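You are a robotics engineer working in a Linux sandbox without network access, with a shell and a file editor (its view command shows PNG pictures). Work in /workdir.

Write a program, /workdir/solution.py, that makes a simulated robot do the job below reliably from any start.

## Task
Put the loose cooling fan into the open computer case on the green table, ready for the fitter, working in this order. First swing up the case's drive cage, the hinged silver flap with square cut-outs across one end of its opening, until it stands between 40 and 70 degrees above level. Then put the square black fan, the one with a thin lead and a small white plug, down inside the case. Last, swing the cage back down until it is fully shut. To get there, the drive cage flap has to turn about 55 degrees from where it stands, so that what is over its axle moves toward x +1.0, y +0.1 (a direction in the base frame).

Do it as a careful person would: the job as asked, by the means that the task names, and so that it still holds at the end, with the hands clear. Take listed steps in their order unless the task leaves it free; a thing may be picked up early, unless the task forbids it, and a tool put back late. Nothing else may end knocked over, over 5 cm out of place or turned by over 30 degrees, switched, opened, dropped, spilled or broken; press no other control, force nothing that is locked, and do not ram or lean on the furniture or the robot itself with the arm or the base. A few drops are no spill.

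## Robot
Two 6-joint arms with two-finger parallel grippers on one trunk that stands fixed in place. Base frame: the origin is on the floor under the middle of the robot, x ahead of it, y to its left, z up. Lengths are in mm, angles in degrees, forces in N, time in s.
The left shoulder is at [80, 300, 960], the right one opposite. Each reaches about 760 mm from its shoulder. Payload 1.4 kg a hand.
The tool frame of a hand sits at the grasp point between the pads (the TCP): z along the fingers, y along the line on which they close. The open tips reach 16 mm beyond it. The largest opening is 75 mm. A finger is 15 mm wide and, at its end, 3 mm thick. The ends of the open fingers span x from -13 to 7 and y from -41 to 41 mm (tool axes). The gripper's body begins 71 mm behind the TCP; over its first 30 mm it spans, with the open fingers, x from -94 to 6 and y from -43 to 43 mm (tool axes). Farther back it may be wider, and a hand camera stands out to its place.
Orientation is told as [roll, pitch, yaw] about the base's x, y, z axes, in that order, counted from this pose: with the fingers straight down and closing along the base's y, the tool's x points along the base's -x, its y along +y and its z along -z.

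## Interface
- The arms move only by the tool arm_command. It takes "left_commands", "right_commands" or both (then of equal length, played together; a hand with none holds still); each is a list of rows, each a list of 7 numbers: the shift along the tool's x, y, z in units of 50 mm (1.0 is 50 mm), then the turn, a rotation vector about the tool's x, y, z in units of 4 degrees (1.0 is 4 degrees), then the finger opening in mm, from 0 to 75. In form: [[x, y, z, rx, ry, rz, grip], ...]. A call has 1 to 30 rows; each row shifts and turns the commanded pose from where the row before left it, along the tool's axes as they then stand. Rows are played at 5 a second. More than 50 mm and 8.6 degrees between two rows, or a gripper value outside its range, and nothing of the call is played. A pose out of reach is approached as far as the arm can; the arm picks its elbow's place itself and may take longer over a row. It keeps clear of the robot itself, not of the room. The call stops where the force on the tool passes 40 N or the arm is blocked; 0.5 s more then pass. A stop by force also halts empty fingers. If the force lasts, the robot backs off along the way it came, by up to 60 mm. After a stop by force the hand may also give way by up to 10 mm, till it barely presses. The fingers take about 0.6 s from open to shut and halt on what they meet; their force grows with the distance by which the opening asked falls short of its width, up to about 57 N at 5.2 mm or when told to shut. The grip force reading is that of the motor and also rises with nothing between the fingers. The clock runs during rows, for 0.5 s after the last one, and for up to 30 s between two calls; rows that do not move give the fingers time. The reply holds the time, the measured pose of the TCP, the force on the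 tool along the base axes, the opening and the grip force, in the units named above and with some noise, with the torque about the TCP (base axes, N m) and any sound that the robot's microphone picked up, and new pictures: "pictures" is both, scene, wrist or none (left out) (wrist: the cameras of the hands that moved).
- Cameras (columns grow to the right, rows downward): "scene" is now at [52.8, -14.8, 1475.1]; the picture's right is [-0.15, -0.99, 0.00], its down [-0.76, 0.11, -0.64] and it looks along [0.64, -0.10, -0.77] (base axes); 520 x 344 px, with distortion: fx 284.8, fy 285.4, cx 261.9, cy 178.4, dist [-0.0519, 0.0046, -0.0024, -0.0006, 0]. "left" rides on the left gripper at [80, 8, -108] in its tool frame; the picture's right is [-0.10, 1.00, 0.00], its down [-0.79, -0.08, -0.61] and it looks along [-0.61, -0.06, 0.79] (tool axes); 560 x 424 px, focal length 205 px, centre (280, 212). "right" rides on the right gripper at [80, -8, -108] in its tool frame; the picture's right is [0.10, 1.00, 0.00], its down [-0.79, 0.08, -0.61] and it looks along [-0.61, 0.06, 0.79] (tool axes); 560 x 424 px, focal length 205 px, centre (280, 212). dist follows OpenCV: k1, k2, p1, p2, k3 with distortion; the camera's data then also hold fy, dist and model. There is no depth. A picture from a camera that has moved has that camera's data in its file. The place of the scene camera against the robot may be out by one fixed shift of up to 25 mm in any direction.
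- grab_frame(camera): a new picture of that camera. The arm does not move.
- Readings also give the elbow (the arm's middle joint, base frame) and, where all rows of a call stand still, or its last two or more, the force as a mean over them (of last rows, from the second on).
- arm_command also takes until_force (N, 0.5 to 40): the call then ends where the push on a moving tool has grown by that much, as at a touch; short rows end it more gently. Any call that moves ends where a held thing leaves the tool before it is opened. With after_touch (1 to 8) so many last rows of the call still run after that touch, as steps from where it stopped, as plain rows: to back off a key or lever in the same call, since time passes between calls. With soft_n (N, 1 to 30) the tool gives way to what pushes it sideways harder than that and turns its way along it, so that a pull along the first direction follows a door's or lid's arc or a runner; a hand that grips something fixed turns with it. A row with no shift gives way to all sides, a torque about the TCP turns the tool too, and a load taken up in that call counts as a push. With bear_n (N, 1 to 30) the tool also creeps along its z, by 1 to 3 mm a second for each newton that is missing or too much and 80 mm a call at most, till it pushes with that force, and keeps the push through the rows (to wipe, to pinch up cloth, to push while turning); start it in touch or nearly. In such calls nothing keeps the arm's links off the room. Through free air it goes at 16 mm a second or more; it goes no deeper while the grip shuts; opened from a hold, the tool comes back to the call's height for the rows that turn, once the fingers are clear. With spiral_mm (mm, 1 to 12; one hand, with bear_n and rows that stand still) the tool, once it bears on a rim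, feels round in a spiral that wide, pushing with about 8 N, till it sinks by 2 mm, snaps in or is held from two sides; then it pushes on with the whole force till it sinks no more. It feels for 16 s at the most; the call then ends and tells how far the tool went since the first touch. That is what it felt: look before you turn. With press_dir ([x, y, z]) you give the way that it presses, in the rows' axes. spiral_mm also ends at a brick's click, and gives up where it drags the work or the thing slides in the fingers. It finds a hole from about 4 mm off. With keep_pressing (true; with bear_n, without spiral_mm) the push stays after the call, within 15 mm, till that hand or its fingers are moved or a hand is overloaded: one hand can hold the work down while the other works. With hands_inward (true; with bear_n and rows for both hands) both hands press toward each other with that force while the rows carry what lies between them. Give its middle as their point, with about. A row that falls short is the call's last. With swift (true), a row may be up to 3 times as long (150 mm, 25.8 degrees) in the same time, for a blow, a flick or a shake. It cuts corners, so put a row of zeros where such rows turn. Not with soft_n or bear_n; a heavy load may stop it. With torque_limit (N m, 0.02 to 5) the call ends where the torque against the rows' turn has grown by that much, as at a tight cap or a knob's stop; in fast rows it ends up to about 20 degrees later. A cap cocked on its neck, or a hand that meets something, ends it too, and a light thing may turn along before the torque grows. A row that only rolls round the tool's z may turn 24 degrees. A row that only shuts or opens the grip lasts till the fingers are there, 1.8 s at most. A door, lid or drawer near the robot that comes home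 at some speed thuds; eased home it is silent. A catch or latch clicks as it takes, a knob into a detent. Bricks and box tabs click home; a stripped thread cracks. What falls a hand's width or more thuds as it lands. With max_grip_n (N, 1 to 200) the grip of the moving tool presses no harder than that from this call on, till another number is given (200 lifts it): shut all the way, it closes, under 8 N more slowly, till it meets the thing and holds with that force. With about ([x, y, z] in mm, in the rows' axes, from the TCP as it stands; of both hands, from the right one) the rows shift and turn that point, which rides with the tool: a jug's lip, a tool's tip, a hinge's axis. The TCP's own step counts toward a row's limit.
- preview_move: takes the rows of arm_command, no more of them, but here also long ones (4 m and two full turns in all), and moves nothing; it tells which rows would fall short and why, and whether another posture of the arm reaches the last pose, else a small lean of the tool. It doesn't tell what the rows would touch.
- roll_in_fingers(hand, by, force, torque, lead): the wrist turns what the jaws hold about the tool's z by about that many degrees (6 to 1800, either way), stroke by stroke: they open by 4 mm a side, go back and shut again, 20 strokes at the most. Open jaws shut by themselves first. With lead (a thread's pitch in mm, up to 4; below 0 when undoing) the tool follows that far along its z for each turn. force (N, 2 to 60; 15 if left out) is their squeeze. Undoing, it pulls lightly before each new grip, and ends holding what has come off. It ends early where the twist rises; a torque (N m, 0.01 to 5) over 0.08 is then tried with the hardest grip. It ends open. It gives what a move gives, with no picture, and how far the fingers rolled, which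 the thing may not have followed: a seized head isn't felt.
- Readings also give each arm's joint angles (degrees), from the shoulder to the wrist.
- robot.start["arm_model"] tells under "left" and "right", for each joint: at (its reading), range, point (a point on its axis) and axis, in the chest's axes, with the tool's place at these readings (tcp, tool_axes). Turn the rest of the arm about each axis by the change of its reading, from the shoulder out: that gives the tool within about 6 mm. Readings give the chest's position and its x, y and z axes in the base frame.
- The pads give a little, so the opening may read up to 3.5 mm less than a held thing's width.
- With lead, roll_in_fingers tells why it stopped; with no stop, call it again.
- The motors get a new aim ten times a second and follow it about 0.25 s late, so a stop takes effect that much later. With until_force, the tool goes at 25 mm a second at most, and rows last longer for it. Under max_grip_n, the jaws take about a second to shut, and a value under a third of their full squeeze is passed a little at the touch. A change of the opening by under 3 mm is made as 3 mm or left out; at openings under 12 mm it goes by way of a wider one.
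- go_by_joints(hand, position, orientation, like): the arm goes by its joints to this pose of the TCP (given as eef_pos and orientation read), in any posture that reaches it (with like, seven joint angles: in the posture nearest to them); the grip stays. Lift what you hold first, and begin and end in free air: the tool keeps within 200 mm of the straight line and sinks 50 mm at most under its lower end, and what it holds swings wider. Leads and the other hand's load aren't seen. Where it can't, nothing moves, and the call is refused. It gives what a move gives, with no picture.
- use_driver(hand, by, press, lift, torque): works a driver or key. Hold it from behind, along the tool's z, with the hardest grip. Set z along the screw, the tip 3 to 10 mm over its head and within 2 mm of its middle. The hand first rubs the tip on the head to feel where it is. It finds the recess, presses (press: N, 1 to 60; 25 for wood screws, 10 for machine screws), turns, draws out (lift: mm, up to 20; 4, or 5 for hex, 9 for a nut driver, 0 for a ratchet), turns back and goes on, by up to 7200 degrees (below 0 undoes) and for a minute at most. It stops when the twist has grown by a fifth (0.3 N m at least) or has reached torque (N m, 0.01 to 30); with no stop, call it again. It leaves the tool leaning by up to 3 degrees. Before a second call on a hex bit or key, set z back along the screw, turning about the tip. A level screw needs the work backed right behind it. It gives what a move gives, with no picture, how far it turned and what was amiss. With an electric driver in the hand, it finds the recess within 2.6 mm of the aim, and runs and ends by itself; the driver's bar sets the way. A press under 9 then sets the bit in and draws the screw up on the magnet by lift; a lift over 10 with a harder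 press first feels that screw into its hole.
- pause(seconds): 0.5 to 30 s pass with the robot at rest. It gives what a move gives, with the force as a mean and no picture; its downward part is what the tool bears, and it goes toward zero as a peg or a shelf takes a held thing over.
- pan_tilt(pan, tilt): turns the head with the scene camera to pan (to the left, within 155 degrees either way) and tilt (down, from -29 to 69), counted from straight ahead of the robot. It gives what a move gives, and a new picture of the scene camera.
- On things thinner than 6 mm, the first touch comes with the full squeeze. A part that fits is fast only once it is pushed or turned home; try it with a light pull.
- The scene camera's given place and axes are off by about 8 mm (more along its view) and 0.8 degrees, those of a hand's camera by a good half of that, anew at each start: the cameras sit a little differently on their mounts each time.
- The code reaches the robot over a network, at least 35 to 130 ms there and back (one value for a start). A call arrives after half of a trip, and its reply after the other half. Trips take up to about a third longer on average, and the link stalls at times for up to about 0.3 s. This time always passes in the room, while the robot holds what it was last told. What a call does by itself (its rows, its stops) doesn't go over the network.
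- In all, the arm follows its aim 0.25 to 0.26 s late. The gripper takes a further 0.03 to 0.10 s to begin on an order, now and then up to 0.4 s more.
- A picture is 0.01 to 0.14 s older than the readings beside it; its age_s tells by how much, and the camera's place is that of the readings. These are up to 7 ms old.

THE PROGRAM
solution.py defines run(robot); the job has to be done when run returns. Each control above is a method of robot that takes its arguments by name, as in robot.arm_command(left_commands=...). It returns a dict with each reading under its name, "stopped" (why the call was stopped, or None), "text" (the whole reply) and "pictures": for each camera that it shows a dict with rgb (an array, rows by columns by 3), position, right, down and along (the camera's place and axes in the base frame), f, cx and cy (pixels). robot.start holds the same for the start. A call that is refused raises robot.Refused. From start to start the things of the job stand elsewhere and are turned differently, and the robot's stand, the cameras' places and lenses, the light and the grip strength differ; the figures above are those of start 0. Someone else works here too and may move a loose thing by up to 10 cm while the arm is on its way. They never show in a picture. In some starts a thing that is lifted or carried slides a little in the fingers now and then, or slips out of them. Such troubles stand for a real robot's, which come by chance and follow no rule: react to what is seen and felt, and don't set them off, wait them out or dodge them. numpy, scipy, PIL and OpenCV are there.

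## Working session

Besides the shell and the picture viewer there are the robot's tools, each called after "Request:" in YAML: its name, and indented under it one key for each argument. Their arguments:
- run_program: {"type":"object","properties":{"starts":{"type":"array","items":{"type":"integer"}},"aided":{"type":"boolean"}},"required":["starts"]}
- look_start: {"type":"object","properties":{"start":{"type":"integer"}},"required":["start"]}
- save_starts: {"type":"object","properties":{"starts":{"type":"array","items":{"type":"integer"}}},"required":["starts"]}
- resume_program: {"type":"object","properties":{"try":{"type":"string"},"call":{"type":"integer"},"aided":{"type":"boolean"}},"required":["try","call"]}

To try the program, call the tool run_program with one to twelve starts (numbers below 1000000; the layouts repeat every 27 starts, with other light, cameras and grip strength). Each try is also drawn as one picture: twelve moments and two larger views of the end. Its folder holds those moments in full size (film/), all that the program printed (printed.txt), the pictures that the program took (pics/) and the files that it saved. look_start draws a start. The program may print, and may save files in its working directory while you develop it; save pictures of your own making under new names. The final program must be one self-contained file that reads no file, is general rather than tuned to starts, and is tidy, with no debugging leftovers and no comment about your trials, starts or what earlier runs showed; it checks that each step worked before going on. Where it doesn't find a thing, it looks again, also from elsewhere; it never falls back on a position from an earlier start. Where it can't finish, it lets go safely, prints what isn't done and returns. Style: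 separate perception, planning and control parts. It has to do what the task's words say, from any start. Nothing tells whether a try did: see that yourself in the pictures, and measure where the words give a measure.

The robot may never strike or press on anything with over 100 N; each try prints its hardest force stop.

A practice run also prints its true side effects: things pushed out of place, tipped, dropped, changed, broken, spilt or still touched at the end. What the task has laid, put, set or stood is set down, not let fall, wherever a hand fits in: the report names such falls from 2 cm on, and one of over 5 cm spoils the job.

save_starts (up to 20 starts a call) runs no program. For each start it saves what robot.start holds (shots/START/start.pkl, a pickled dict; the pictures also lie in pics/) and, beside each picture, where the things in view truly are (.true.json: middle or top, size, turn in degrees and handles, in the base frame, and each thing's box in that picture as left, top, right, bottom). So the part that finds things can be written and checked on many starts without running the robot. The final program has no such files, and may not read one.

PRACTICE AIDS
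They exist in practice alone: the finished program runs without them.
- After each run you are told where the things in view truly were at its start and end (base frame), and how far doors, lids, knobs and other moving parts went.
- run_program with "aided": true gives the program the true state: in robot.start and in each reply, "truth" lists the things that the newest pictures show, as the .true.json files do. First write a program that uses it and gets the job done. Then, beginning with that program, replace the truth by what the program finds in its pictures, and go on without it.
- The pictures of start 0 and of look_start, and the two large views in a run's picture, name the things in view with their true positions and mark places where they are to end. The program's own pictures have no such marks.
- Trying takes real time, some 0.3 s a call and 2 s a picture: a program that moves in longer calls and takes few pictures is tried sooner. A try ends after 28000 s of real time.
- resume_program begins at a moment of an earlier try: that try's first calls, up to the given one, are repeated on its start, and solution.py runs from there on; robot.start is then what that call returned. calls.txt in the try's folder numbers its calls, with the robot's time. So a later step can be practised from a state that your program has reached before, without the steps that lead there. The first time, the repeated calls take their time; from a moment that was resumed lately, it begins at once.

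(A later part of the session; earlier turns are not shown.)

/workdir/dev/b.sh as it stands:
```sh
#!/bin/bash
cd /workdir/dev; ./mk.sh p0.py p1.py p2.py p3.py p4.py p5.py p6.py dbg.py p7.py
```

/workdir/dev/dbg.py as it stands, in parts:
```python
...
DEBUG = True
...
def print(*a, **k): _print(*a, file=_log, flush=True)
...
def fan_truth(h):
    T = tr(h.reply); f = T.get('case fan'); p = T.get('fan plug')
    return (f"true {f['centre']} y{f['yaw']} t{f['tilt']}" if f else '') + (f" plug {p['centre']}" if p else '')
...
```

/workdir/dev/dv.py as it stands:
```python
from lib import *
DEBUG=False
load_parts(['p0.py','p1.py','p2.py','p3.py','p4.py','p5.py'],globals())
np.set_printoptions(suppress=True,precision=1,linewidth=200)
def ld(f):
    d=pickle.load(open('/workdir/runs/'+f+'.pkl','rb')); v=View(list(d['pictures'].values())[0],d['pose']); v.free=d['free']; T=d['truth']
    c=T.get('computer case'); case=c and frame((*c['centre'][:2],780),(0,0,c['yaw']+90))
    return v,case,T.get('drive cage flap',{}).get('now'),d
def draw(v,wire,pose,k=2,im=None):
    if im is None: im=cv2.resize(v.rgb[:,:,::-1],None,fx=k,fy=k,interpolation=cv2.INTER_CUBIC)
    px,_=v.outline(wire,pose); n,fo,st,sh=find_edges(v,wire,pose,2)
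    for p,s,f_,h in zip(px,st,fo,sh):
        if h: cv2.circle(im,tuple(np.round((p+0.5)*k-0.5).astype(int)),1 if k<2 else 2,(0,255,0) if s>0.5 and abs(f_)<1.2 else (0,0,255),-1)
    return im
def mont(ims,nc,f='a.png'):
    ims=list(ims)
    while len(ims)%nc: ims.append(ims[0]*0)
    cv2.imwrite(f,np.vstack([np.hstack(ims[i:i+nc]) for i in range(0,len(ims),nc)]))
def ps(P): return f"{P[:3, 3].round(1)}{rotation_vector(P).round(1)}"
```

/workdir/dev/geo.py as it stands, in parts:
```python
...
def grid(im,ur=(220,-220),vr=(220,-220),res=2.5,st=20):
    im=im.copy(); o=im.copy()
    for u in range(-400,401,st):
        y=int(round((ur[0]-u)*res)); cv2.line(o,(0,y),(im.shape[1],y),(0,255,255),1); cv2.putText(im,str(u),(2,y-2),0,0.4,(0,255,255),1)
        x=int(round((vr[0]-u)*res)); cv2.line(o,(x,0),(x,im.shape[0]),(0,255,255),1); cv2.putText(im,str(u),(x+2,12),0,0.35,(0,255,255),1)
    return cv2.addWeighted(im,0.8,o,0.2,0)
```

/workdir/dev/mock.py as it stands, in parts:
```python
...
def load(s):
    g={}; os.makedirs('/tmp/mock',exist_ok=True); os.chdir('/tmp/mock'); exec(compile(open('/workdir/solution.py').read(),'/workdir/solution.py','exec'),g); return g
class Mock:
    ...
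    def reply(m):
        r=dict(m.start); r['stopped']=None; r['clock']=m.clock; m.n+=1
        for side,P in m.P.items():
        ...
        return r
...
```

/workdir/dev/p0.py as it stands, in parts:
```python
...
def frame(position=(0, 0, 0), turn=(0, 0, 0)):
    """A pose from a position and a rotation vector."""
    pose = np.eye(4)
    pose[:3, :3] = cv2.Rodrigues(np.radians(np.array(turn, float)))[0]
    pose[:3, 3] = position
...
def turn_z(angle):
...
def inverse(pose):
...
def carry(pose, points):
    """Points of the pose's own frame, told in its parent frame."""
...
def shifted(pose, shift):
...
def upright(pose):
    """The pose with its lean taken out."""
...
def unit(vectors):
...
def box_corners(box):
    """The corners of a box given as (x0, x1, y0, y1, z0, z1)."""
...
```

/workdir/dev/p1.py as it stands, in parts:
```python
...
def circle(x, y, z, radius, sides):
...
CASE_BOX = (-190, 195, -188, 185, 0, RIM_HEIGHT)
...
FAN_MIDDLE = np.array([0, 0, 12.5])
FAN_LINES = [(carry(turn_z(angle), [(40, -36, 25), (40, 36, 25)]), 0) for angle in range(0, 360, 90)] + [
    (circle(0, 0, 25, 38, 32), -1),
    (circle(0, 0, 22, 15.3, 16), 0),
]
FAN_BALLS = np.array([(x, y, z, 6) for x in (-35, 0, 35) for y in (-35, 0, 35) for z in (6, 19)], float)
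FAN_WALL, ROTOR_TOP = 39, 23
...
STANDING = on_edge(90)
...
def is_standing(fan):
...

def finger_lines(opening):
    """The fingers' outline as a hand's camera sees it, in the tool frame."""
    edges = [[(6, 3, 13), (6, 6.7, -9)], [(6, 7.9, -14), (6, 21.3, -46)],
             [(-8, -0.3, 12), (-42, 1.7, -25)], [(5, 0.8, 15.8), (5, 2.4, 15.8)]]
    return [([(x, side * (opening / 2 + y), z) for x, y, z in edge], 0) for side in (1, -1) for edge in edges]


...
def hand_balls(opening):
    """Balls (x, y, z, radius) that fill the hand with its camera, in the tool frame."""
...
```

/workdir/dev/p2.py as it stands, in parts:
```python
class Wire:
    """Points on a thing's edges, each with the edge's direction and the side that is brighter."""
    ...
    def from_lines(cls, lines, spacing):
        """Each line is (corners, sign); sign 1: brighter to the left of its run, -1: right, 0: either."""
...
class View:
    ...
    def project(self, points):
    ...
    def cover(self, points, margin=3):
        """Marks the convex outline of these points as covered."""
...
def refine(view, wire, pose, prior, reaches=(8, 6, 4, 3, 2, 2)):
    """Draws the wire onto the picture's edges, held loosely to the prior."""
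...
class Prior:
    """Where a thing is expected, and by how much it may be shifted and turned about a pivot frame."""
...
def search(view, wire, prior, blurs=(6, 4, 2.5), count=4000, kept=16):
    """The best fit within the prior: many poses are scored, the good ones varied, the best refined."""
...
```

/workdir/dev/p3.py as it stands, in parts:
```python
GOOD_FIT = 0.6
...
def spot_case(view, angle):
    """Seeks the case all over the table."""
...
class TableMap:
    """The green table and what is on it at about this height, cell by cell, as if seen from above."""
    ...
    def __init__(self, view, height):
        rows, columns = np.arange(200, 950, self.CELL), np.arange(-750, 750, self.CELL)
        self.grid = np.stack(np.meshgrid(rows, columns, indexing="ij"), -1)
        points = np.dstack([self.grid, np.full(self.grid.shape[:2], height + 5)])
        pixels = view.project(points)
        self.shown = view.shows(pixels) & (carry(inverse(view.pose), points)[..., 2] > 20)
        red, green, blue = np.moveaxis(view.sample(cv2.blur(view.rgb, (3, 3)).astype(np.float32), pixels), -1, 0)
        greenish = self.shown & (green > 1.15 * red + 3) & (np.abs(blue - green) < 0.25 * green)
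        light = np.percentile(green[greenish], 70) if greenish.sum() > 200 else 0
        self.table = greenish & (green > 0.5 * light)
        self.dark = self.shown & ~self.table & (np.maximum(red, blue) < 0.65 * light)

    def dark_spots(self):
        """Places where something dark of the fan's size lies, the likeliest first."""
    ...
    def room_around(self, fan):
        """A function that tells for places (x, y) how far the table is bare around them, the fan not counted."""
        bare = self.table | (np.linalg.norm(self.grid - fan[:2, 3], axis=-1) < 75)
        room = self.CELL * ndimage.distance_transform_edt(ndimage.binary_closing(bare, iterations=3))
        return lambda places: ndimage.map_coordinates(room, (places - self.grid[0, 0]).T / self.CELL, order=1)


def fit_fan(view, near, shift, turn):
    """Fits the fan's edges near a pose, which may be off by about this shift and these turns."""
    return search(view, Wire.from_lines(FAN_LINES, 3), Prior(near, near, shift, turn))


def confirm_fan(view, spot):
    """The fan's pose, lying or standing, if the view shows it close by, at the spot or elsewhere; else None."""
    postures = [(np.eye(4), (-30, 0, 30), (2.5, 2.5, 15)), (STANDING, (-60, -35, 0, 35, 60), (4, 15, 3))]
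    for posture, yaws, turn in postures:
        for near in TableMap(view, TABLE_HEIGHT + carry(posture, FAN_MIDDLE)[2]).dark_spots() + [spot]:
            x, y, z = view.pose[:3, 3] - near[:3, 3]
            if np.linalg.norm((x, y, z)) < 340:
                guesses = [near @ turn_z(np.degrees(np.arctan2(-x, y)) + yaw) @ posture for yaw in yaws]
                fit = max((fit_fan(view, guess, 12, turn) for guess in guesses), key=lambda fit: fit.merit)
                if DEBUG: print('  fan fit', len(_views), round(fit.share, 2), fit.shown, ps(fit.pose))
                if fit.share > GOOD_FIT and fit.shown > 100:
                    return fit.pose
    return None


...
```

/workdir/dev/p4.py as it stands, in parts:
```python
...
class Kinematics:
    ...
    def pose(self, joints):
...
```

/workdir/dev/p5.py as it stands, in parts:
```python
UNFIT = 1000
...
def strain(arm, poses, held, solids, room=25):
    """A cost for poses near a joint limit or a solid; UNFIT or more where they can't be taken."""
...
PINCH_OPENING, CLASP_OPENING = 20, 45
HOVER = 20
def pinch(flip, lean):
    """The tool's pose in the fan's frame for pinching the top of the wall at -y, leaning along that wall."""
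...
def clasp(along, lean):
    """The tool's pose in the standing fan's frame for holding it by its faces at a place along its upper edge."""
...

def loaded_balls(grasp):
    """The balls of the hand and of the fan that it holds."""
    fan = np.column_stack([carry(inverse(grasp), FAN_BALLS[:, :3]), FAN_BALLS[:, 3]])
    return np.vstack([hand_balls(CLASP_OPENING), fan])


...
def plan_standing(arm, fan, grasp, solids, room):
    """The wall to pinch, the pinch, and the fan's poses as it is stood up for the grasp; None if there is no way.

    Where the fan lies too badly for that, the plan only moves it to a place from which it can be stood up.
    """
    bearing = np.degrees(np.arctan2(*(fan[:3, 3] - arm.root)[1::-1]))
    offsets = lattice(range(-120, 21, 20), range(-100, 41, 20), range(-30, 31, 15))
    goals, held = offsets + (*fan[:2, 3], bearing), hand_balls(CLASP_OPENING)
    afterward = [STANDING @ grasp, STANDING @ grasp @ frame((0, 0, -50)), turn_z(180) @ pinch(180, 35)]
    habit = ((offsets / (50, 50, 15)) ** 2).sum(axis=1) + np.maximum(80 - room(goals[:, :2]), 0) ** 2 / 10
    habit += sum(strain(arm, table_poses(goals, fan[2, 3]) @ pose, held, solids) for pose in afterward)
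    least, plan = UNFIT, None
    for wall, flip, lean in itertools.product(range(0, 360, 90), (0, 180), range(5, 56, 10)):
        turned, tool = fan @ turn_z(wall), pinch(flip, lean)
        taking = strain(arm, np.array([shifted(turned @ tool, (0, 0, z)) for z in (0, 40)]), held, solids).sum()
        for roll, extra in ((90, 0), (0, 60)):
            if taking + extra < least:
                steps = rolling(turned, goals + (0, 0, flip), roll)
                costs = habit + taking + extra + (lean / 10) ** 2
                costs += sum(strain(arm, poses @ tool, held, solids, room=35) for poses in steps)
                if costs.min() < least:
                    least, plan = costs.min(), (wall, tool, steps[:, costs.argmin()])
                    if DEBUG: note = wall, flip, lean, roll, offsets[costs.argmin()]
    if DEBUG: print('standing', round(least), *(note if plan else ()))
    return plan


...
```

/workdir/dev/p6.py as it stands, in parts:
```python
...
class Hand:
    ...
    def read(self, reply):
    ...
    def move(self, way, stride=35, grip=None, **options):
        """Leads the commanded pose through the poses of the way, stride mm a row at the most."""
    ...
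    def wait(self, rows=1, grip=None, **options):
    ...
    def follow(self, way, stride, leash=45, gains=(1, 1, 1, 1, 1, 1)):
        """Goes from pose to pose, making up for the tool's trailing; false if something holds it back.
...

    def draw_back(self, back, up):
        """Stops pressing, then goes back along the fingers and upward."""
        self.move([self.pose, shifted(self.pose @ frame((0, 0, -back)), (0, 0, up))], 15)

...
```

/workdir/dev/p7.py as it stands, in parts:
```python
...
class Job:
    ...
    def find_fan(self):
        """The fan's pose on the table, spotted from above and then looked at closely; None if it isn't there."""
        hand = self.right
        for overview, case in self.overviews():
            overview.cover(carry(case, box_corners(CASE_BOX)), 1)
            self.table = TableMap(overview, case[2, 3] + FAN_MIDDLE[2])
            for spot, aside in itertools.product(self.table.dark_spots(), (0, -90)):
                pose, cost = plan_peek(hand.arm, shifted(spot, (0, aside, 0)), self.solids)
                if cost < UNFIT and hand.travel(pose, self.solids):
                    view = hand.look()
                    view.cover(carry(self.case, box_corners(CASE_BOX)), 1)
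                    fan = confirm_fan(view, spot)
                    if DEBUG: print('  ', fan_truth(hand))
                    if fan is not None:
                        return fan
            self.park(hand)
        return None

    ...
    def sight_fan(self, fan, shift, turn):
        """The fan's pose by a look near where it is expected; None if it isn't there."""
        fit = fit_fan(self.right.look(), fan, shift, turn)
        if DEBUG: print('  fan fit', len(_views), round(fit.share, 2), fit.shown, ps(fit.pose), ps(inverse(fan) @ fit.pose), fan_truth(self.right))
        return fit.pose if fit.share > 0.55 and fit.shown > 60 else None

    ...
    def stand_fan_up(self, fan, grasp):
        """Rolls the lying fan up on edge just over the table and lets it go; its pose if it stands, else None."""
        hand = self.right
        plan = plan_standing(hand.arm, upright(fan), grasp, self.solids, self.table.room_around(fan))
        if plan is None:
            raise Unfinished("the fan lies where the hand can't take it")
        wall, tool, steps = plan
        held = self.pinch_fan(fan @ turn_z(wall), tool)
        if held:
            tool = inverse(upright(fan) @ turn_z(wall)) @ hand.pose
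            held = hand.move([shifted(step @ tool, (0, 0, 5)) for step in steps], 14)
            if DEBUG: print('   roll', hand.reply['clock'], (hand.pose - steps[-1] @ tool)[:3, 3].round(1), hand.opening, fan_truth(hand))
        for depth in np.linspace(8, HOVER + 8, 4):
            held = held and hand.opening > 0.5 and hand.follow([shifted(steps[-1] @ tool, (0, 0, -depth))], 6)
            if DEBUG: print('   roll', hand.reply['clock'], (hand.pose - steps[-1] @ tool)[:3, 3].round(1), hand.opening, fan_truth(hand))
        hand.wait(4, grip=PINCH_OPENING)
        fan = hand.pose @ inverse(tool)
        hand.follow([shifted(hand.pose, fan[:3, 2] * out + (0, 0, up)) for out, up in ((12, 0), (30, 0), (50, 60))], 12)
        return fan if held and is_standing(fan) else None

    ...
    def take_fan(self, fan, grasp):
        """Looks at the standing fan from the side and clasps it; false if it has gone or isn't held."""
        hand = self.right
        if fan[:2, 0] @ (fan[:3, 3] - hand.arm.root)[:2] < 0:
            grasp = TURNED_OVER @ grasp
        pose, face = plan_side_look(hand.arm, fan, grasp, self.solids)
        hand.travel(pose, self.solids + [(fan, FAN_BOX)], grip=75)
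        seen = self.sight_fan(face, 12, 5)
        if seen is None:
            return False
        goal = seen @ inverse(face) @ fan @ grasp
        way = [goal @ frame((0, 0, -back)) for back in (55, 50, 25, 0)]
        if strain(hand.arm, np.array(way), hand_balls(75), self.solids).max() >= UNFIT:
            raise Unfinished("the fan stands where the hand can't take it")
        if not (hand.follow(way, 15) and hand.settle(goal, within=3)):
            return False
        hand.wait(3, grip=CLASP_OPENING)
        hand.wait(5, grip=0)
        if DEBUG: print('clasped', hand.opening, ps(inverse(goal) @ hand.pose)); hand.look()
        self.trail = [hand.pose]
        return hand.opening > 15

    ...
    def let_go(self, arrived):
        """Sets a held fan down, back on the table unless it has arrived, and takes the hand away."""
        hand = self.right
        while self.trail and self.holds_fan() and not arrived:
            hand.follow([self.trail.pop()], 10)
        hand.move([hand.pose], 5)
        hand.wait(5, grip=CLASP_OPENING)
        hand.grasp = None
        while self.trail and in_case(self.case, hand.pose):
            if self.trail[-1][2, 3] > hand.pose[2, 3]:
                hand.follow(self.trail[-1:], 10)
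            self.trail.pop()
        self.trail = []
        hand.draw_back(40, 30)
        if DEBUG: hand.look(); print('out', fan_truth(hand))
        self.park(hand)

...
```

```bash
cd /workdir/dev; python3 - <<'E'
import re
s=open('p1.py').read()
a=s.index("FAN_LINES = "); b=s.index("FAN_BALLS")
s=s[:a]+"FAN_RINGS = [(circle(0, 0, 25, 38, 32), -1), (circle(0, 0, 23.5, 15.6, 16), 0)]\n"+s[b:]
s=s.replace('''def finger_lines(opening):''','''def fan_lines(eye):
    """The fan's edges that show from a place given in its frame."""
    lines = list(FAN_RINGS)
    for side in map(turn_z, range(0, 360, 90)):
        top, foot = (carry(side, [(40, -36, z), (40, 36, z)]) for z in (25, 0))
        facing = eye @ side[:3, 0]
        lines += [(top, -1 if facing < 20 else 0)] + [(foot, -1)] * int(facing > 60)
    return lines


def finger_lines(opening):''')
open('p1.py','w').write(s)
s=open('p3.py').read()
s=s.replace('''    return search(view, Wire.from_lines(FAN_LINES, 3), Prior(near, near, shift, turn))''','''    wire = Wire.from_lines(fan_lines(carry(inverse(near), view.pose[:3, 3])), 3)
    return search(view, wire, Prior(near, near, shift, turn))''')
open('p3.py','w').write(s)
E
cat > e31.py <<'E'
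from dv import *
import glob,re
items=pickle.load(open('fanviews.pkl','rb'))
res=[]
for r,n,P in items:
    v,*_=ld(f'{r}/v{n:02d}'); eye=carry(inverse(P),v.pose[:3,3])
    f=refine(v,Wire.from_lines(fan_lines(eye),3),P,Prior(P,P,3,2),(4,3,2,2))
    res.append(f.share)
    if is_standing(P) or f.share<0.7: print(r,n,is_standing(P),round(f.share,2))
print(np.mean(res))
# false fits
for lg in sorted(glob.glob('../runs/029*/log.txt')+glob.glob('../runs/030*/log.txt')):
    r=lg.split('/')[2]; best={}
    for line in open(lg):
        m=re.match(r'\s*fan fit (\d+) ([\d.]+) (\d+) \[([^\]]*)\]\[([^\]]*)\]',line)
        if m and 0.4<float(m[2])<0.6 and int(m[3])>100:
            v,case,fl,d=ld(f'{r}/v{int(m[1]):02d}')
            P=frame(np.array(m[4].split(),float),np.array(m[5].split(),float))
            T=d['truth'].get('case fan')
            if not T or np.linalg.norm(carry(P,FAN_MIDDLE)-T['centre'])>50:
                f=fit_fan(v,P,8,4); print(r,m[1],m[2],'->',round(f.share,2),is_standing(P),P[:3,3].round())
E
python3 e31.py | tail -60
```

```text
015_start24 6 False 0.52
016_start2 6 False 0.7
022_start59 3 False 0.7
029_start59 7 True 0.59
030_start55 6 True 0.71
030_start55 15 True 0.75
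030_start55 16 True 0.75
030_start59 3 False 0.7
030_start59 6 True 0.66
030_start59 26 True 0.63
030_start59 35 True 0.63
030_start59 36 True 0.64
0.8034843428523061
030_start55 13 0.57 -> 0.73 False [ 799. -569.  780.]
030_start55 13 0.56 -> 0.52 False [ 785. -567.  785.]
030_start55 14 0.57 -> 0.67 False [ 797. -570.  784.]
030_start55 14 0.57 -> 0.47 False [ 789. -569.  782.]
030_start55 14 0.43 -> 0.4 True [ 742. -558.  853.]
030_start55 14 0.41 -> 0.43 True [ 874. -584.  806.]
030_start59 16 0.55 -> 0.5 False [ 764. -565.  777.]
030_start59 16 0.46 -> 0.51 False [ 762. -548.  781.]
030_start59 16 0.57 -> 0.58 False [ 778. -566.  775.]
030_start59 17 0.5 -> 0.44 False [ 749. -572.  781.]
030_start59 17 0.5 -> 0.44 False [ 755. -573.  779.]
030_start59 33 0.55 -> 0.52 False [ 764. -567.  776.]
030_start59 33 0.45 -> 0.48 False [ 750. -511.  779.]
030_start59 33 0.55 -> 0.52 False [ 764. -567.  776.]
030_start59 33 0.41 -> 0.37 True [ 847. -570.  796.]
030_start59 34 0.54 -> 0.47 False [ 779. -566.  771.]
030_start59 34 0.41 -> 0.36 False [ 770. -506.  773.]
030_start59 34 0.54 -> 0.47 False [ 779. -566.  771.]
```

```bash
cd /workdir/dev; cat > e28.py <<'E'
from dv import *
import sys
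ims=[]
for a,p in [('030_start55/v13',(799,-569,780)),('030_start55/v14',(797,-570,784)),('030_start59/v16',(778,-566,775))]:
    v,case,fl,d=ld(a); f=max((fit_fan(v,frame(p,(0,0,y)),8,4) for y in range(0,90,15)),key=lambda f:f.merit); P=f.pose; print(f.share,f.shown,ps(P))
    v.rgb=(255*(v.rgb/255.)**0.6).astype(np.uint8)
    im=draw(v,Wire.from_lines(fan_lines(carry(inverse(P),v.pose[:3,3])),3),P,k=3); c=(v.project(carry(P,[FAN_MIDDLE]))[0]*3).astype(int)
    im=cv2.copyMakeBorder(im,300,300,300,300,0)[c[1]+50:c[1]+550,c[0]+50:c[0]+550]; ims.append(im)
    print({k:(t['centre'],t.get('size')) for k,t in d['truth'].items()})
mont(ims,3)
E
python3 e28.py | cut -c1-900
```

```text
0.7339955183148463 216 [ 812.5 -569.3  782.4][ 5.9  6.8 83.8]
{'drive cage flap': ([747.0, 86.0, 932.0], None), 'case fan': ([574.0, -254.0, 822.0], [80.0, 80.0, 25.0]), 'computer case': ([656.0, 99.0, 860.0], [373.0, 390.0, 161.0]), 'graphics card': ([792.0, -542.0, 787.0], [15.0, 156.0, 85.0]), 'dust brush': ([777.0, -410.0, 786.0], [175.0, 40.0, 12.0]), 'parts bin': ([990.0, -210.0, 842.0], [150.0, 235.0, 125.0]), 'pass stamp': ([780.0, -230.0, 815.0], [44.0, 26.0, 70.0]), 'top grey drawer cabinet drawer': ([628.0, -430.0, 537.0], None), 'fan lead': ([518.0, -243.0, 808.0], None), 'power supply fan rotor': ([481.0, 209.0, 883.0], None), 'kitchen scale tare button': ([544.0, 365.0, 799.0], None), 'kitchen scale': ([630.0, 420.0, 789.0], [170.0, 220.0, 18.0]), 'spare slot cover': ([986.0, -209.0, 791.0], [92.0, 16.0, 14.0])}
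0.7312557261744288 216 [ 797.4 -566.8  791.5][ 5.6  8.6 80.6]
{'drive cage flap': ([747.0, 86.0, 932.0], None), 'case fan': ([574.0, -254.0, 822.0], [80.0, 80.0, 25.0]), 'computer case': ([656.0, 99.0, 860.0], [373.0, 390.0, 161.0]), 'graphics card': ([792.0, -542.0, 787.0], [15.0, 156.0, 85.0]), 'dust brush': ([777.0, -410.0, 786.0], [175.0, 40.0, 12.0]), 'parts bin': ([990.0, -380.0, 842.0], [150.0, 235.0, 125.0]), 'power supply fan rotor': ([481.0, 209.0, 883.0], None), 'kitchen scale tare button': ([544.0, 365.0, 799.0], None), 'top grey drawer cabinet drawer': ([628.0, -430.0, 537.0], None), 'pass stamp': ([780.0, -230.0, 815.0], [44.0, 26.0, 70.0]), 'fan lead': ([518.0, -243.0, 808.0], None), 'kitchen scale': ([630.0, 420.0, 789.0], [170.0, 220.0, 18.0])}
0.6125408684896301 216 [ 791.4 -555.2  777.3][ 7.4 13.8 76.4]
{'drive cage flap': ([775.0, 61.0, 932.0], None), 'case fan': ([641.0, -368.0, 792.0], [80.0, 80.0, 25.0]), 'computer case': ([685.0, 82.0, 860.0], [373.0, 390.0, 161.0]), 'graphics card': ([792.0, -542.0, 787.0], [15.0, 156.0, 85.0]), 'dust brush': ([777.0, -410.0, 786.0], [175.0, 40.0, 12.0]), 'fan rotor': ([641.0, -368.0, 794.0], None), 'fan lead': ([550.0, -362.0, 789.0], None), 'parts bin': ([990.0, -380.0, 842.0], [150.0, 235.0, 125.0]), 'pass stamp': ([780.0, -230.0, 815.0], [44.0, 26.0, 70.0]), 'top grey drawer cabinet drawer': ([628.0, -430.0, 537.0], None), 'kitchen scale tare button': ([544.0, 365.0, 799.0], None), 'power supply fan rotor': ([519.0, 204.0, 883.0], None), 'kitchen scale': ([630.0, 420.0, 789.0], [170.0, 220.0, 18.0])}
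```

View /workdir/dev/a.png

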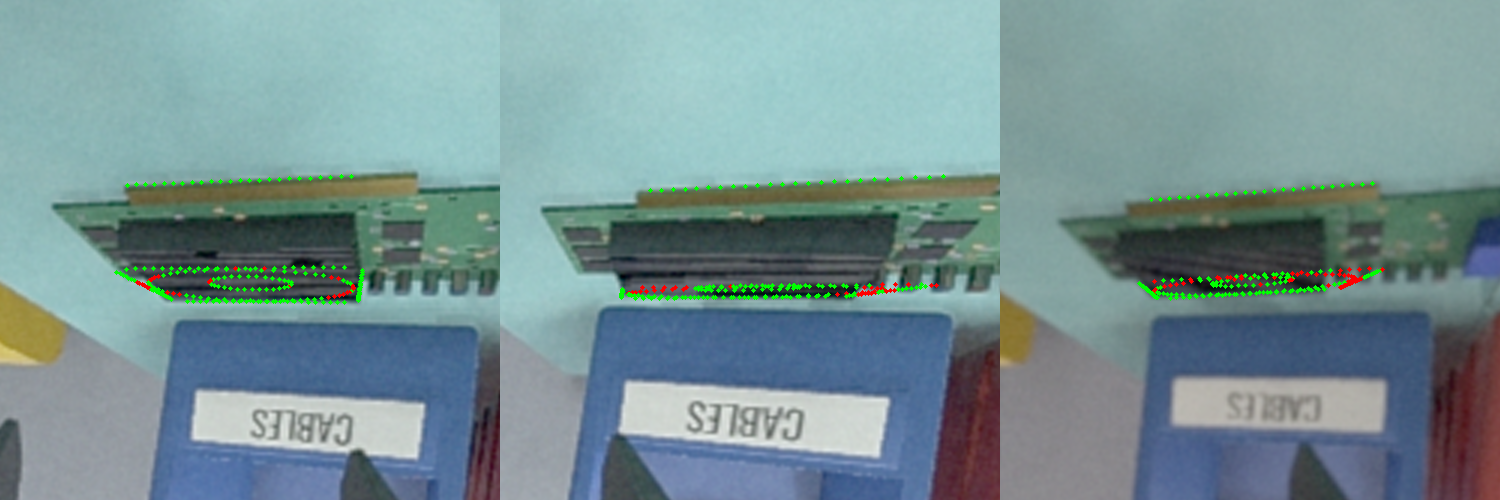

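```bash
cd /workdir/dev; cat > e32.py <<'E'
from dv import *
items=pickle.load(open('fanviews.pkl','rb'))
el=[]
for r,n,P in items:
    v,*_=ld(f'{r}/v{n:02d}'); eye=carry(inverse(P),v.pose[:3,3])-(0,0,25)
    el.append((round(unit(eye)[2],2),int(np.linalg.norm(eye)),r,n,is_standing(P)))
for e in sorted(el)[:22]: print(e)
for a,p,r in [('030_start55/v13',[ 812.5,-569.3,782.4],[ 5.9,6.8,83.8]),('030_start55/v14',[797.4,-566.8,791.5],[5.6,8.6,80.6])]:
    v,*_=ld(a); eye=carry(inverse(frame(p,r)),v.pose[:3,3])-(0,0,25); print(unit(eye)[2],np.linalg.norm(eye))
E
python3 e32.py; cat e26.py
```

```text
(np.float64(0.11), 215, '029_start59', 7, np.True_)
(np.float64(0.12), 202, '030_start59', 35, np.True_)
(np.float64(0.23), 176, '030_start55', 15, np.True_)
(np.float64(0.31), 160, '016_start18', 12, np.False_)
(np.float64(0.32), 159, '016_start18', 16, np.False_)
(np.float64(0.32), 163, '018_start50', 8, np.False_)
(np.float64(0.34), 160, '029_start59', 5, np.False_)
(np.float64(0.35), 158, '030_start59', 5, np.False_)
(np.float64(0.35), 163, '018_start45', 8, np.False_)
(np.float64(0.37), 192, '030_start55', 16, np.True_)
(np.float64(0.38), 215, '030_start59', 6, np.True_)
(np.float64(0.4), 216, '030_start59', 36, np.True_)
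(np.float64(0.4), 218, '030_start59', 26, np.True_)
(np.float64(0.41), 169, '018_start45', 7, np.False_)
(np.float64(0.41), 200, '030_start55', 6, np.True_)
(np.float64(0.42), 164, '016_start18', 11, np.False_)
(np.float64(0.43), 165, '016_start18', 15, np.False_)
(np.float64(0.43), 166, '018_start50', 7, np.False_)
(np.float64(0.46), 158, '018_start33', 8, np.False_)
(np.float64(0.47), 164, '029_start59', 4, np.False_)
(np.float64(0.47), 165, '030_start59', 12, np.False_)
(np.float64(0.48), 162, '030_start59', 25, np.False_)
0.14145994119135533 247.636434378584
0.04055747839861629 236.13142969762106
from e14 import *
load_parts(['p3.py'],globals()); DEBUG=False
import e14
for s in map(int,sys.argv[1:]) if sys.argv[1:] else range(27):
    C,F,K,T=layout(s); S=pickle.load(open(f'/workdir/shots/{s}/start.pkl','rb'))
    v=View(S['pictures']['scene']); v.cover(carry(C,box_corners(CASE_BOX)),1)
    room=TableMap(v,780).room_around(F)
    room=lambda p: np.where(carry(inverse(C),np.column_stack([p,p[:,0]*0]))[:,0]>min(-120,carry(inverse(C),F[:3,3])[0]-1),80,40)
    e14.DEBUG=True; t=time.time(); print(s,end=' ')
    _p=print; print=e14.print=lambda *a,**k:_p(*a,end=" ")
    g=plan_clasp(K,C,57)
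    if g is not None:
        pl=plan_standing(K,F,g,case_solids(C,57)+[table_solid(F)],room)
        P,c=plan_placement(K,C,57,g); B=inverse(C)@P@inverse(g)@inverse(STANDING)
        wi,ci=way_in(K,C,57,g,CARRY_HEIGHT)
        cl=clearances(K.balls(np.array(wi),loaded_balls(g)),case_solids(C,57)).min()
        print('place',B[:2,3].round(),rotation_vector(B).round(),'in',round(ci),'clear',round(cl),'slack',K.slack(K.joints(np.array(wi))).min().round())
    print=e14.print=_p; print(round(time.time()-t))
```

```bash
cd /workdir/dev; cat > e33.py <<'E'
from dv import *
import glob
ims=[]
for f in sorted(glob.glob('../runs/0[123]*/v*.pkl')):
    name=f[8:-4]; d=pickle.load(open(f,'rb'))
    if 'scene' not in d['pictures'] or 'fan plug' not in d['truth'] or 'case fan' not in d['truth']: continue
    if int(name.split('/v')[1])>6: continue
    v,*_=ld(name); c=v.project(np.array([d['truth']['case fan']['centre'],d['truth']['fan plug']['centre']],float)).mean(0).astype(int)
    im=cv2.copyMakeBorder(v.rgb[:,:,::-1],40,40,40,40,0)[c[1]:c[1]+80,c[0]:c[0]+80]
    if any(name.split('_')[1].split('/')[0]==n for n,_ in ims): continue
    ims.append((name.split('_')[1].split('/')[0],cv2.resize(im,None,fx=2.5,fy=2.5,interpolation=cv2.INTER_CUBIC)))
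print(len(ims)); mont([i for _,i in ims][:21],7)
E
python3 e33.py
```

```text
17
```

View /workdir/dev/a.png

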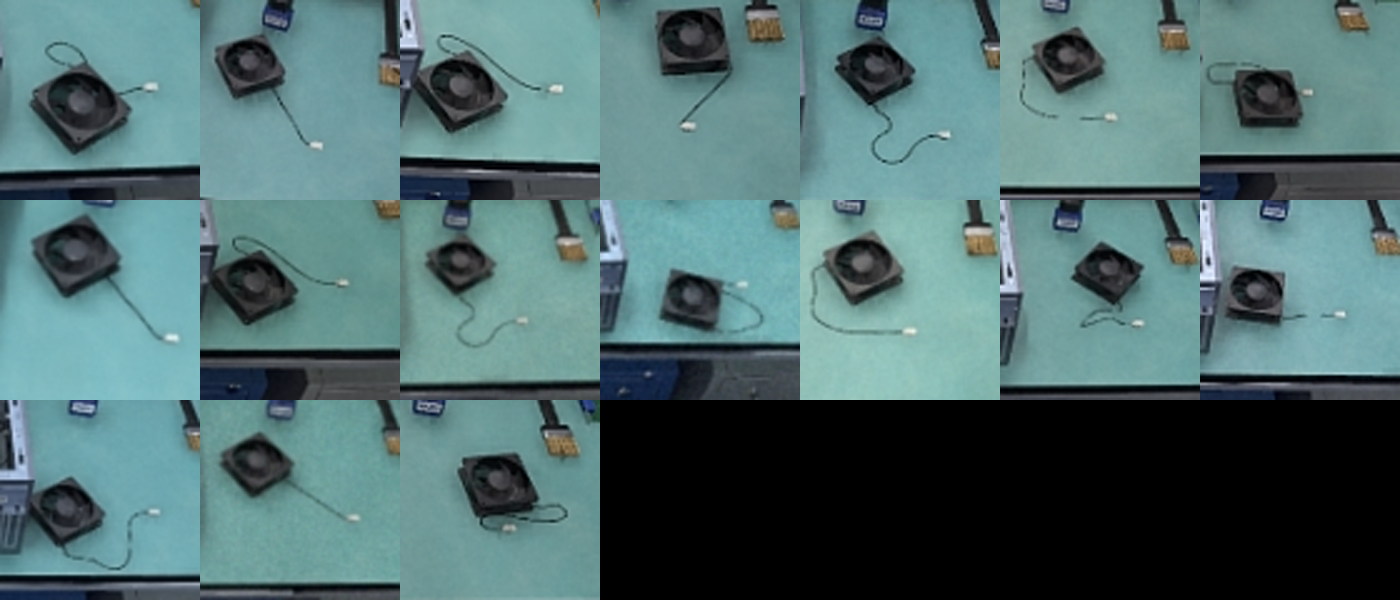

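```bash
cd /workdir/dev; python3 - <<'E'
s=open('p3.py').read()
s=s.replace('''        self.dark = self.shown & ~self.table & (np.maximum(red, blue) < 0.65 * light)
''','''        self.dark = self.shown & ~self.table & (np.maximum(red, blue) < 0.65 * light)
        self.white = self.shown & ~self.table & (red > 0.85 * light)
''')
s=s.replace('''        """A function that tells for places (x, y) how far the table is bare around them, the fan not counted."""
        bare = self.table | (np.linalg.norm(self.grid - fan[:2, 3], axis=-1) < 75)
        room = self.CELL * ndimage.distance_transform_edt(ndimage.binary_closing(bare, iterations=3))
''','''        """A function that tells for places (x, y) how far the table is bare around them.

        The fan and its lead don't count, and its white plug needs less room than other things.
        """
        bare = self.table | (np.linalg.norm(self.grid - fan[:2, 3], axis=-1) < 70)
        room = self.CELL * ndimage.distance_transform_edt(ndimage.binary_closing(bare, iterations=3))
        room = np.minimum(room, self.CELL * ndimage.distance_transform_edt(~self.white) + 25)
''')
s=s.replace('''            if np.linalg.norm((x, y, z)) < 340:''','''            if np.linalg.norm((x, y, z)) < min(340, 2.3 * z):''')
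s=s.replace("if fit.share > GOOD_FIT and fit.shown > 100:","if fit.share > 0.56 and fit.shown > 100:")
open('p3.py','w').write(s)
E
cat > e34.py <<'E'
from dv import *
import glob
seen=set()
for f in sorted(glob.glob('../runs/0[123]*/v*.pkl')):
    name=f[8:-4]; d=pickle.load(open(f,'rb'))
    if 'scene' not in d['pictures'] or 'fan plug' not in d['truth'] or 'case fan' not in d['truth'] or 'computer case' not in d['truth']: continue
    if int(name.split('/v')[1])>12: continue
    k=name.split('_')[1].split('/')[0]
    if k in seen: continue
    seen.add(k)
    v,case,fl,d=ld(name); fit=spot_case(v,fl or 0); v.pose=case@inverse(upright(fit.pose))@v.pose
    v.cover(carry(case,box_corners(CASE_BOX)),1); M=TableMap(v,792.5); p=np.array(d['truth']['fan plug']['centre'][:2]); F=np.array(d['truth']['case fan']['centre'][:2])
    W=M.grid[M.white]; near=W[np.linalg.norm(W-p,axis=1)<30]; other=W[(np.linalg.norm(W-p,axis=1)>=30)&(np.linalg.norm(W-F,axis=1)<110)]
    print(name,len(near),(near.mean(0)-p).round() if len(near) else None,'other',len(other),'spot',(M.dark_spots()[0][:2,3]-F).round())
E
python3 e34.py
```

```text
013_start15/v01 3 [-11.   3.] other 0 spot [-6. -6.]
013_start6/v01 10 [-14.  -1.] other 0 spot [-7.  0.]
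013_start8/v01 10 [-10.   2.] other 0 spot [-8. -8.]
016_start17/v01 8 [-3. -3.] other 21 spot [ 2. -5.]
016_start18/v01 2 [-16.   4.] other 0 spot [-12.  -5.]
016_start2/v01 9 [-10.  -2.] other 0 spot [-4. -4.]
018_start27/v01 9 [-14.   4.] other 0 spot [-12.  -9.]
018_start33/v01 1 [-10.  -2.] other 0 spot [-3. -8.]
018_start35/v01 1 [-14.   4.] other 0 spot [-8. -4.]
018_start45/v01 4 [-12.   2.] other 0 spot [-8. -9.]
022_start55/v01 0 None other 0 spot [-3. -5.]
022_start56/v01 6 [-8. -2.] other 0 spot [-4. -8.]
022_start59/v01 3 [-11.  -0.] other 0 spot [-8. -7.]
023_start57/v01 3 [-15.   4.] other 0 spot [-9.  0.]
023_start61/v01 0 None other 0 spot [-13.  -6.]
027_start4/v01 1 [-20.   6.] other 0 spot [-11.  -8.]
028_start9/v01 1 [-16.   6.] other 1 spot [-19.  -3.]
```

```bash
cd /workdir/dev; python3 - <<'E'
s=open('p3.py').read()
s=s.replace("self.white = self.shown & ~self.table & (red > 0.85 * light)","self.white = self.shown & (red > 1.25 * ndimage.median_filter(red, 9)) & (green > 0.9 * light)")
open('p3.py','w').write(s)
E
python3 e34.py
```

```text
013_start15/v01 6 [-10.   2.] other 5 spot [-6. -6.]
013_start6/v01 9 [-14.  -2.] other 0 spot [-7.  0.]
013_start8/v01 10 [-10.   2.] other 0 spot [-8. -8.]
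016_start17/v01 8 [-2. -4.] other 10 spot [ 2. -5.]
016_start18/v01 7 [-14.   3.] other 0 spot [-12.  -5.]
016_start2/v01 6 [-8. -2.] other 0 spot [-4. -4.]
018_start27/v01 7 [-14.   3.] other 0 spot [-12.  -9.]
018_start33/v01 8 [-10.  -2.] other 0 spot [-3. -8.]
018_start35/v01 7 [-14.   3.] other 0 spot [-8. -4.]
018_start45/v01 1 [-10.   0.] other 0 spot [-8. -9.]
022_start55/v01 6 [-13.   0.] other 0 spot [-3. -5.]
022_start56/v01 5 [-8. -3.] other 0 spot [-4. -8.]
022_start59/v01 9 [-10.  -0.] other 0 spot [-8. -7.]
023_start57/v01 6 [-15.   2.] other 0 spot [-9.  0.]
023_start61/v01 5 [-12.   1.] other 5 spot [-13.  -6.]
027_start4/v01 7 [-17.   2.] other 0 spot [-11.  -8.]
028_start9/v01 3 [-16.   6.] other 0 spot [-19.  -3.]
```

```bash
cd /workdir/dev; python3 - <<'E'
s=open('p7.py').read()
s=s.replace('''            overview.cover(carry(case, box_corners(CASE_BOX)), 1)
            self.table = TableMap(overview, case[2, 3] + FAN_MIDDLE[2])
''','''            overview.pose = self.case @ inverse(case) @ overview.pose
            overview.cover(carry(self.case, box_corners(CASE_BOX)), 1)
            self.table = TableMap(overview, self.case[2, 3] + FAN_MIDDLE[2])
''')
s=s.replace("return fit.pose if fit.share > 0.55 and fit.shown > 60 else None","return fit.pose if fit.share > 0.5 and fit.shown > 60 else None")
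a=s.index("        for depth in np.linspace(8, HOVER + 8, 4):"); b=s.index("        fan = hand.pose @ inverse(tool)")
s=s[:a]+'''        for depth in range(8, HOVER + 12, 5):
            goal = shifted(steps[-1] @ tool, (0, 0, -depth))
            held = held and hand.opening > 0.5 and hand.follow([goal], 6)
            if DEBUG: print('   roll', hand.reply['clock'], depth, (hand.pose - goal)[:3, 3].round(1), (hand.aim - hand.pose)[:3, 3].round(1), hand.opening, fan_truth(hand))
            if not held or hand.pose[2, 3] - goal[2, 3] > 3.5:
                break
        hand.release(PINCH_OPENING)
'''+s[b:]
s=s.replace('''        way = [goal @ frame((0, 0, -back)) for back in (55, 50, 25, 0)]
''','''        way = [shifted(hand.pose, (0, 0, 30))] + way_to_clasp(goal)
''')
s=s.replace("if strain(hand.arm, np.array(way), hand_balls(75), self.solids).max() >= UNFIT:","if strain(hand.arm, np.array(way[1:]), hand_balls(75), self.solids).max() >= UNFIT:")
s=s.replace('''        hand.move([hand.pose], 5)
        hand.wait(5, grip=CLASP_OPENING)
''','''        hand.release(CLASP_OPENING)
''')
open('p7.py','w').write(s)
s=open('p6.py').read()
s=s.replace('''    def draw_back(self, back, up):''','''    def release(self, opening):
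        """Stops pressing, then opens the fingers."""
        self.move([self.pose], 5)
        self.wait(5, grip=opening)

    def draw_back(self, back, up):''')
open('p6.py','w').write(s)
s=open('p5.py').read()
s=s.replace('''def loaded_balls(grasp):''','''def way_to_clasp(goal):
    """The tool's poses from well over a standing fan down to the clasp."""
    return [shifted(goal @ frame((0, 0, -back)), (0, 0, up)) for back, up in ((45, 30), (45, 10), (22, 0), (0, 0))]


def loaded_balls(grasp):''')
s=s.replace("afterward = [STANDING @ grasp, STANDING @ grasp @ frame((0, 0, -50)), turn_z(180) @ pinch(180, 35)]","afterward = way_to_clasp(STANDING @ grasp)[::3] + [turn_z(180) @ pinch(180, 35)]")
open('p5.py','w').write(s)
E
./b.sh; python3 e26.py 2>&1 | cut -c1-170
```

```text
0 clasp (0, 20) 9 standing 6 0 180 15 90 [ 20.   0. -15.] place [-114. -106.] [-1. -1. -1.] in 23 clear 13 slack 6.0 3
1 clasp (0, 32) 14 standing 7 180 180 15 90 [ 20. -20. -30.] place [-119. -106.] [-1.  4. -0.] in 25 clear 11 slack 7.0 4
2 clasp (25, 38) 50 standing 7 0 180 25 90 [  0.   0. -15.] place [ -97. -117.] [ 0. -5. 78.] in 70 clear 4 slack 5.0 2
3 clasp (0, 38) 18 standing 22 90 180 45 90 [  0. -40. -15.] place [-118. -105.] [-1.  5. -0.] in 29 clear 11 slack 8.0 2
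4 clasp (0, 26) 16 standing 17 270 0 35 90 [   0. -100.   15.] place [-108. -107.] [-0. -4. -0.] in 29 clear 10 slack 8.0 3
5 clasp (0, 38) 18 standing 21 270 180 45 90 [-40.   0.   0.] place [-117. -106.] [-1.  5. -0.] in 30 clear 11 slack 2.0 3
6 clasp (25, 38) 53 standing 15 270 0 35 90 [  0. -60.  15.] place [-100. -116.] [ 3. -8. 90.] in 73 clear 4 slack 5.0 2
7 clasp (0, 38) 18 standing 68 90 0 25 0 [  0. -60.   0.] place [-117. -105.] [-0.  5. -0.] in 31 clear 12 slack 1.0 2
8 clasp (0, 20) 10 standing 63 270 0 15 0 [  0. -40.   0.] place [-111. -105.] [-0. -4. -0.] in 23 clear 13 slack 6.0 3
9 clasp (0, 20) 8 standing 4 180 180 15 90 [  0.  20. -15.] place [-114. -106.] [-1. -1. -1.] in 24 clear 12 slack 8.0 2
10 clasp (0, 38) 18 standing 19 180 0 35 90 [  20. -100.   15.] place [-117. -106.] [-1.  5. -0.] in 30 clear 11 slack 2.0 2
11 clasp (0, 38) 18 standing 13 0 180 35 90 [-20.   0.   0.] place [-117. -106.] [-1.  5. -0.] in 30 clear 11 slack 2.0 3
12 clasp (0, 38) 21 standing 17 270 180 35 90 [-100.    0.  -15.] place [-111. -104.] [ 0.  2. -0.] in 44 clear 10 slack 8.0 3
13 clasp (0, 26) 17 standing 27 180 0 45 90 [   0. -100.   15.] place [-107. -105.] [-0. -5. -0.] in 28 clear 10 slack 9.0 2
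14 clasp (0, 20) 7 standing 65 0 0 15 0 [  0. -60.   0.] place [-101. -119.] [-1. -0. 90.] in 46 clear 10 slack 9.0 3
15 clasp (0, 20) 9 standing 31 90 180 45 90 [ 20. -20.   0.] place [-114. -106.] [-1. -1. -1.] in 24 clear 13 slack 8.0 2
16 clasp (0, 38) 20 standing 11 0 180 25 90 [  0.   0. -15.] place [-111. -106.] [-1.  2.  0.] in 35 clear 10 slack 2.0 2
17 clasp (25, 38) 45 standing 7 270 0 25 90 [-20.   0.  15.] place [-101. -120.] [ 2. -5. 90.] in 76 clear 5 slack 5.0 3
18 clasp (0, 44) 32 standing 20 270 180 45 90 [-20.   0.   0.] place [-113. -105.] [1. 5. 0.] in 55 clear 7 slack 7.0 3
19 clasp (0, 32) 33 standing 12 180 180 35 90 [-20.   0.   0.] place [ -94. -105.] [ 1. -9.  0.] in 50 clear 5 slack 7.0 3
20 clasp (0, 38) 18 standing 22 270 180 45 90 [-40.   0. -15.] place [-117. -106.] [-1.  5. -0.] in 29 clear 11 slack 2.0 3
21 clasp (0, 20) 9 standing 13 0 180 35 90 [-40.   0.   0.] place [-113. -106.] [-1. -2. -1.] in 24 clear 12 slack 8.0 3
22 clasp (0, 32) 13 standing 4 90 180 15 90 [ 20.  40. -15.] place [-120. -104.] [-1.  5. -0.] in 23 clear 13 slack 8.0 4
23 clasp (0, 32) 19 standing 16 0 180 35 90 [-80.   0. -15.] place [-107. -105.] [-1. -2.  0.] in 31 clear 10 slack 2.0 3
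24 clasp (25, 32) 57 standing 20 270 0 35 90 [ -40. -100.   15.] place [-103. -101.] [  2. -14.  11.] in 65 clear 6 slack 5.0 2
25 clasp (0, 20) 9 standing 20 90 180 45 90 [  0. -20.   0.] place [-114. -107.] [-1. -2. -2.] in 23 clear 13 slack 9.0 3
26 clasp (0, 32) 15 standing 28 180 180 45 90 [  0. -60.   0.] place [-118. -106.] [-1.  3. -0.] in 27 clear 10 slack 8.0 3
```

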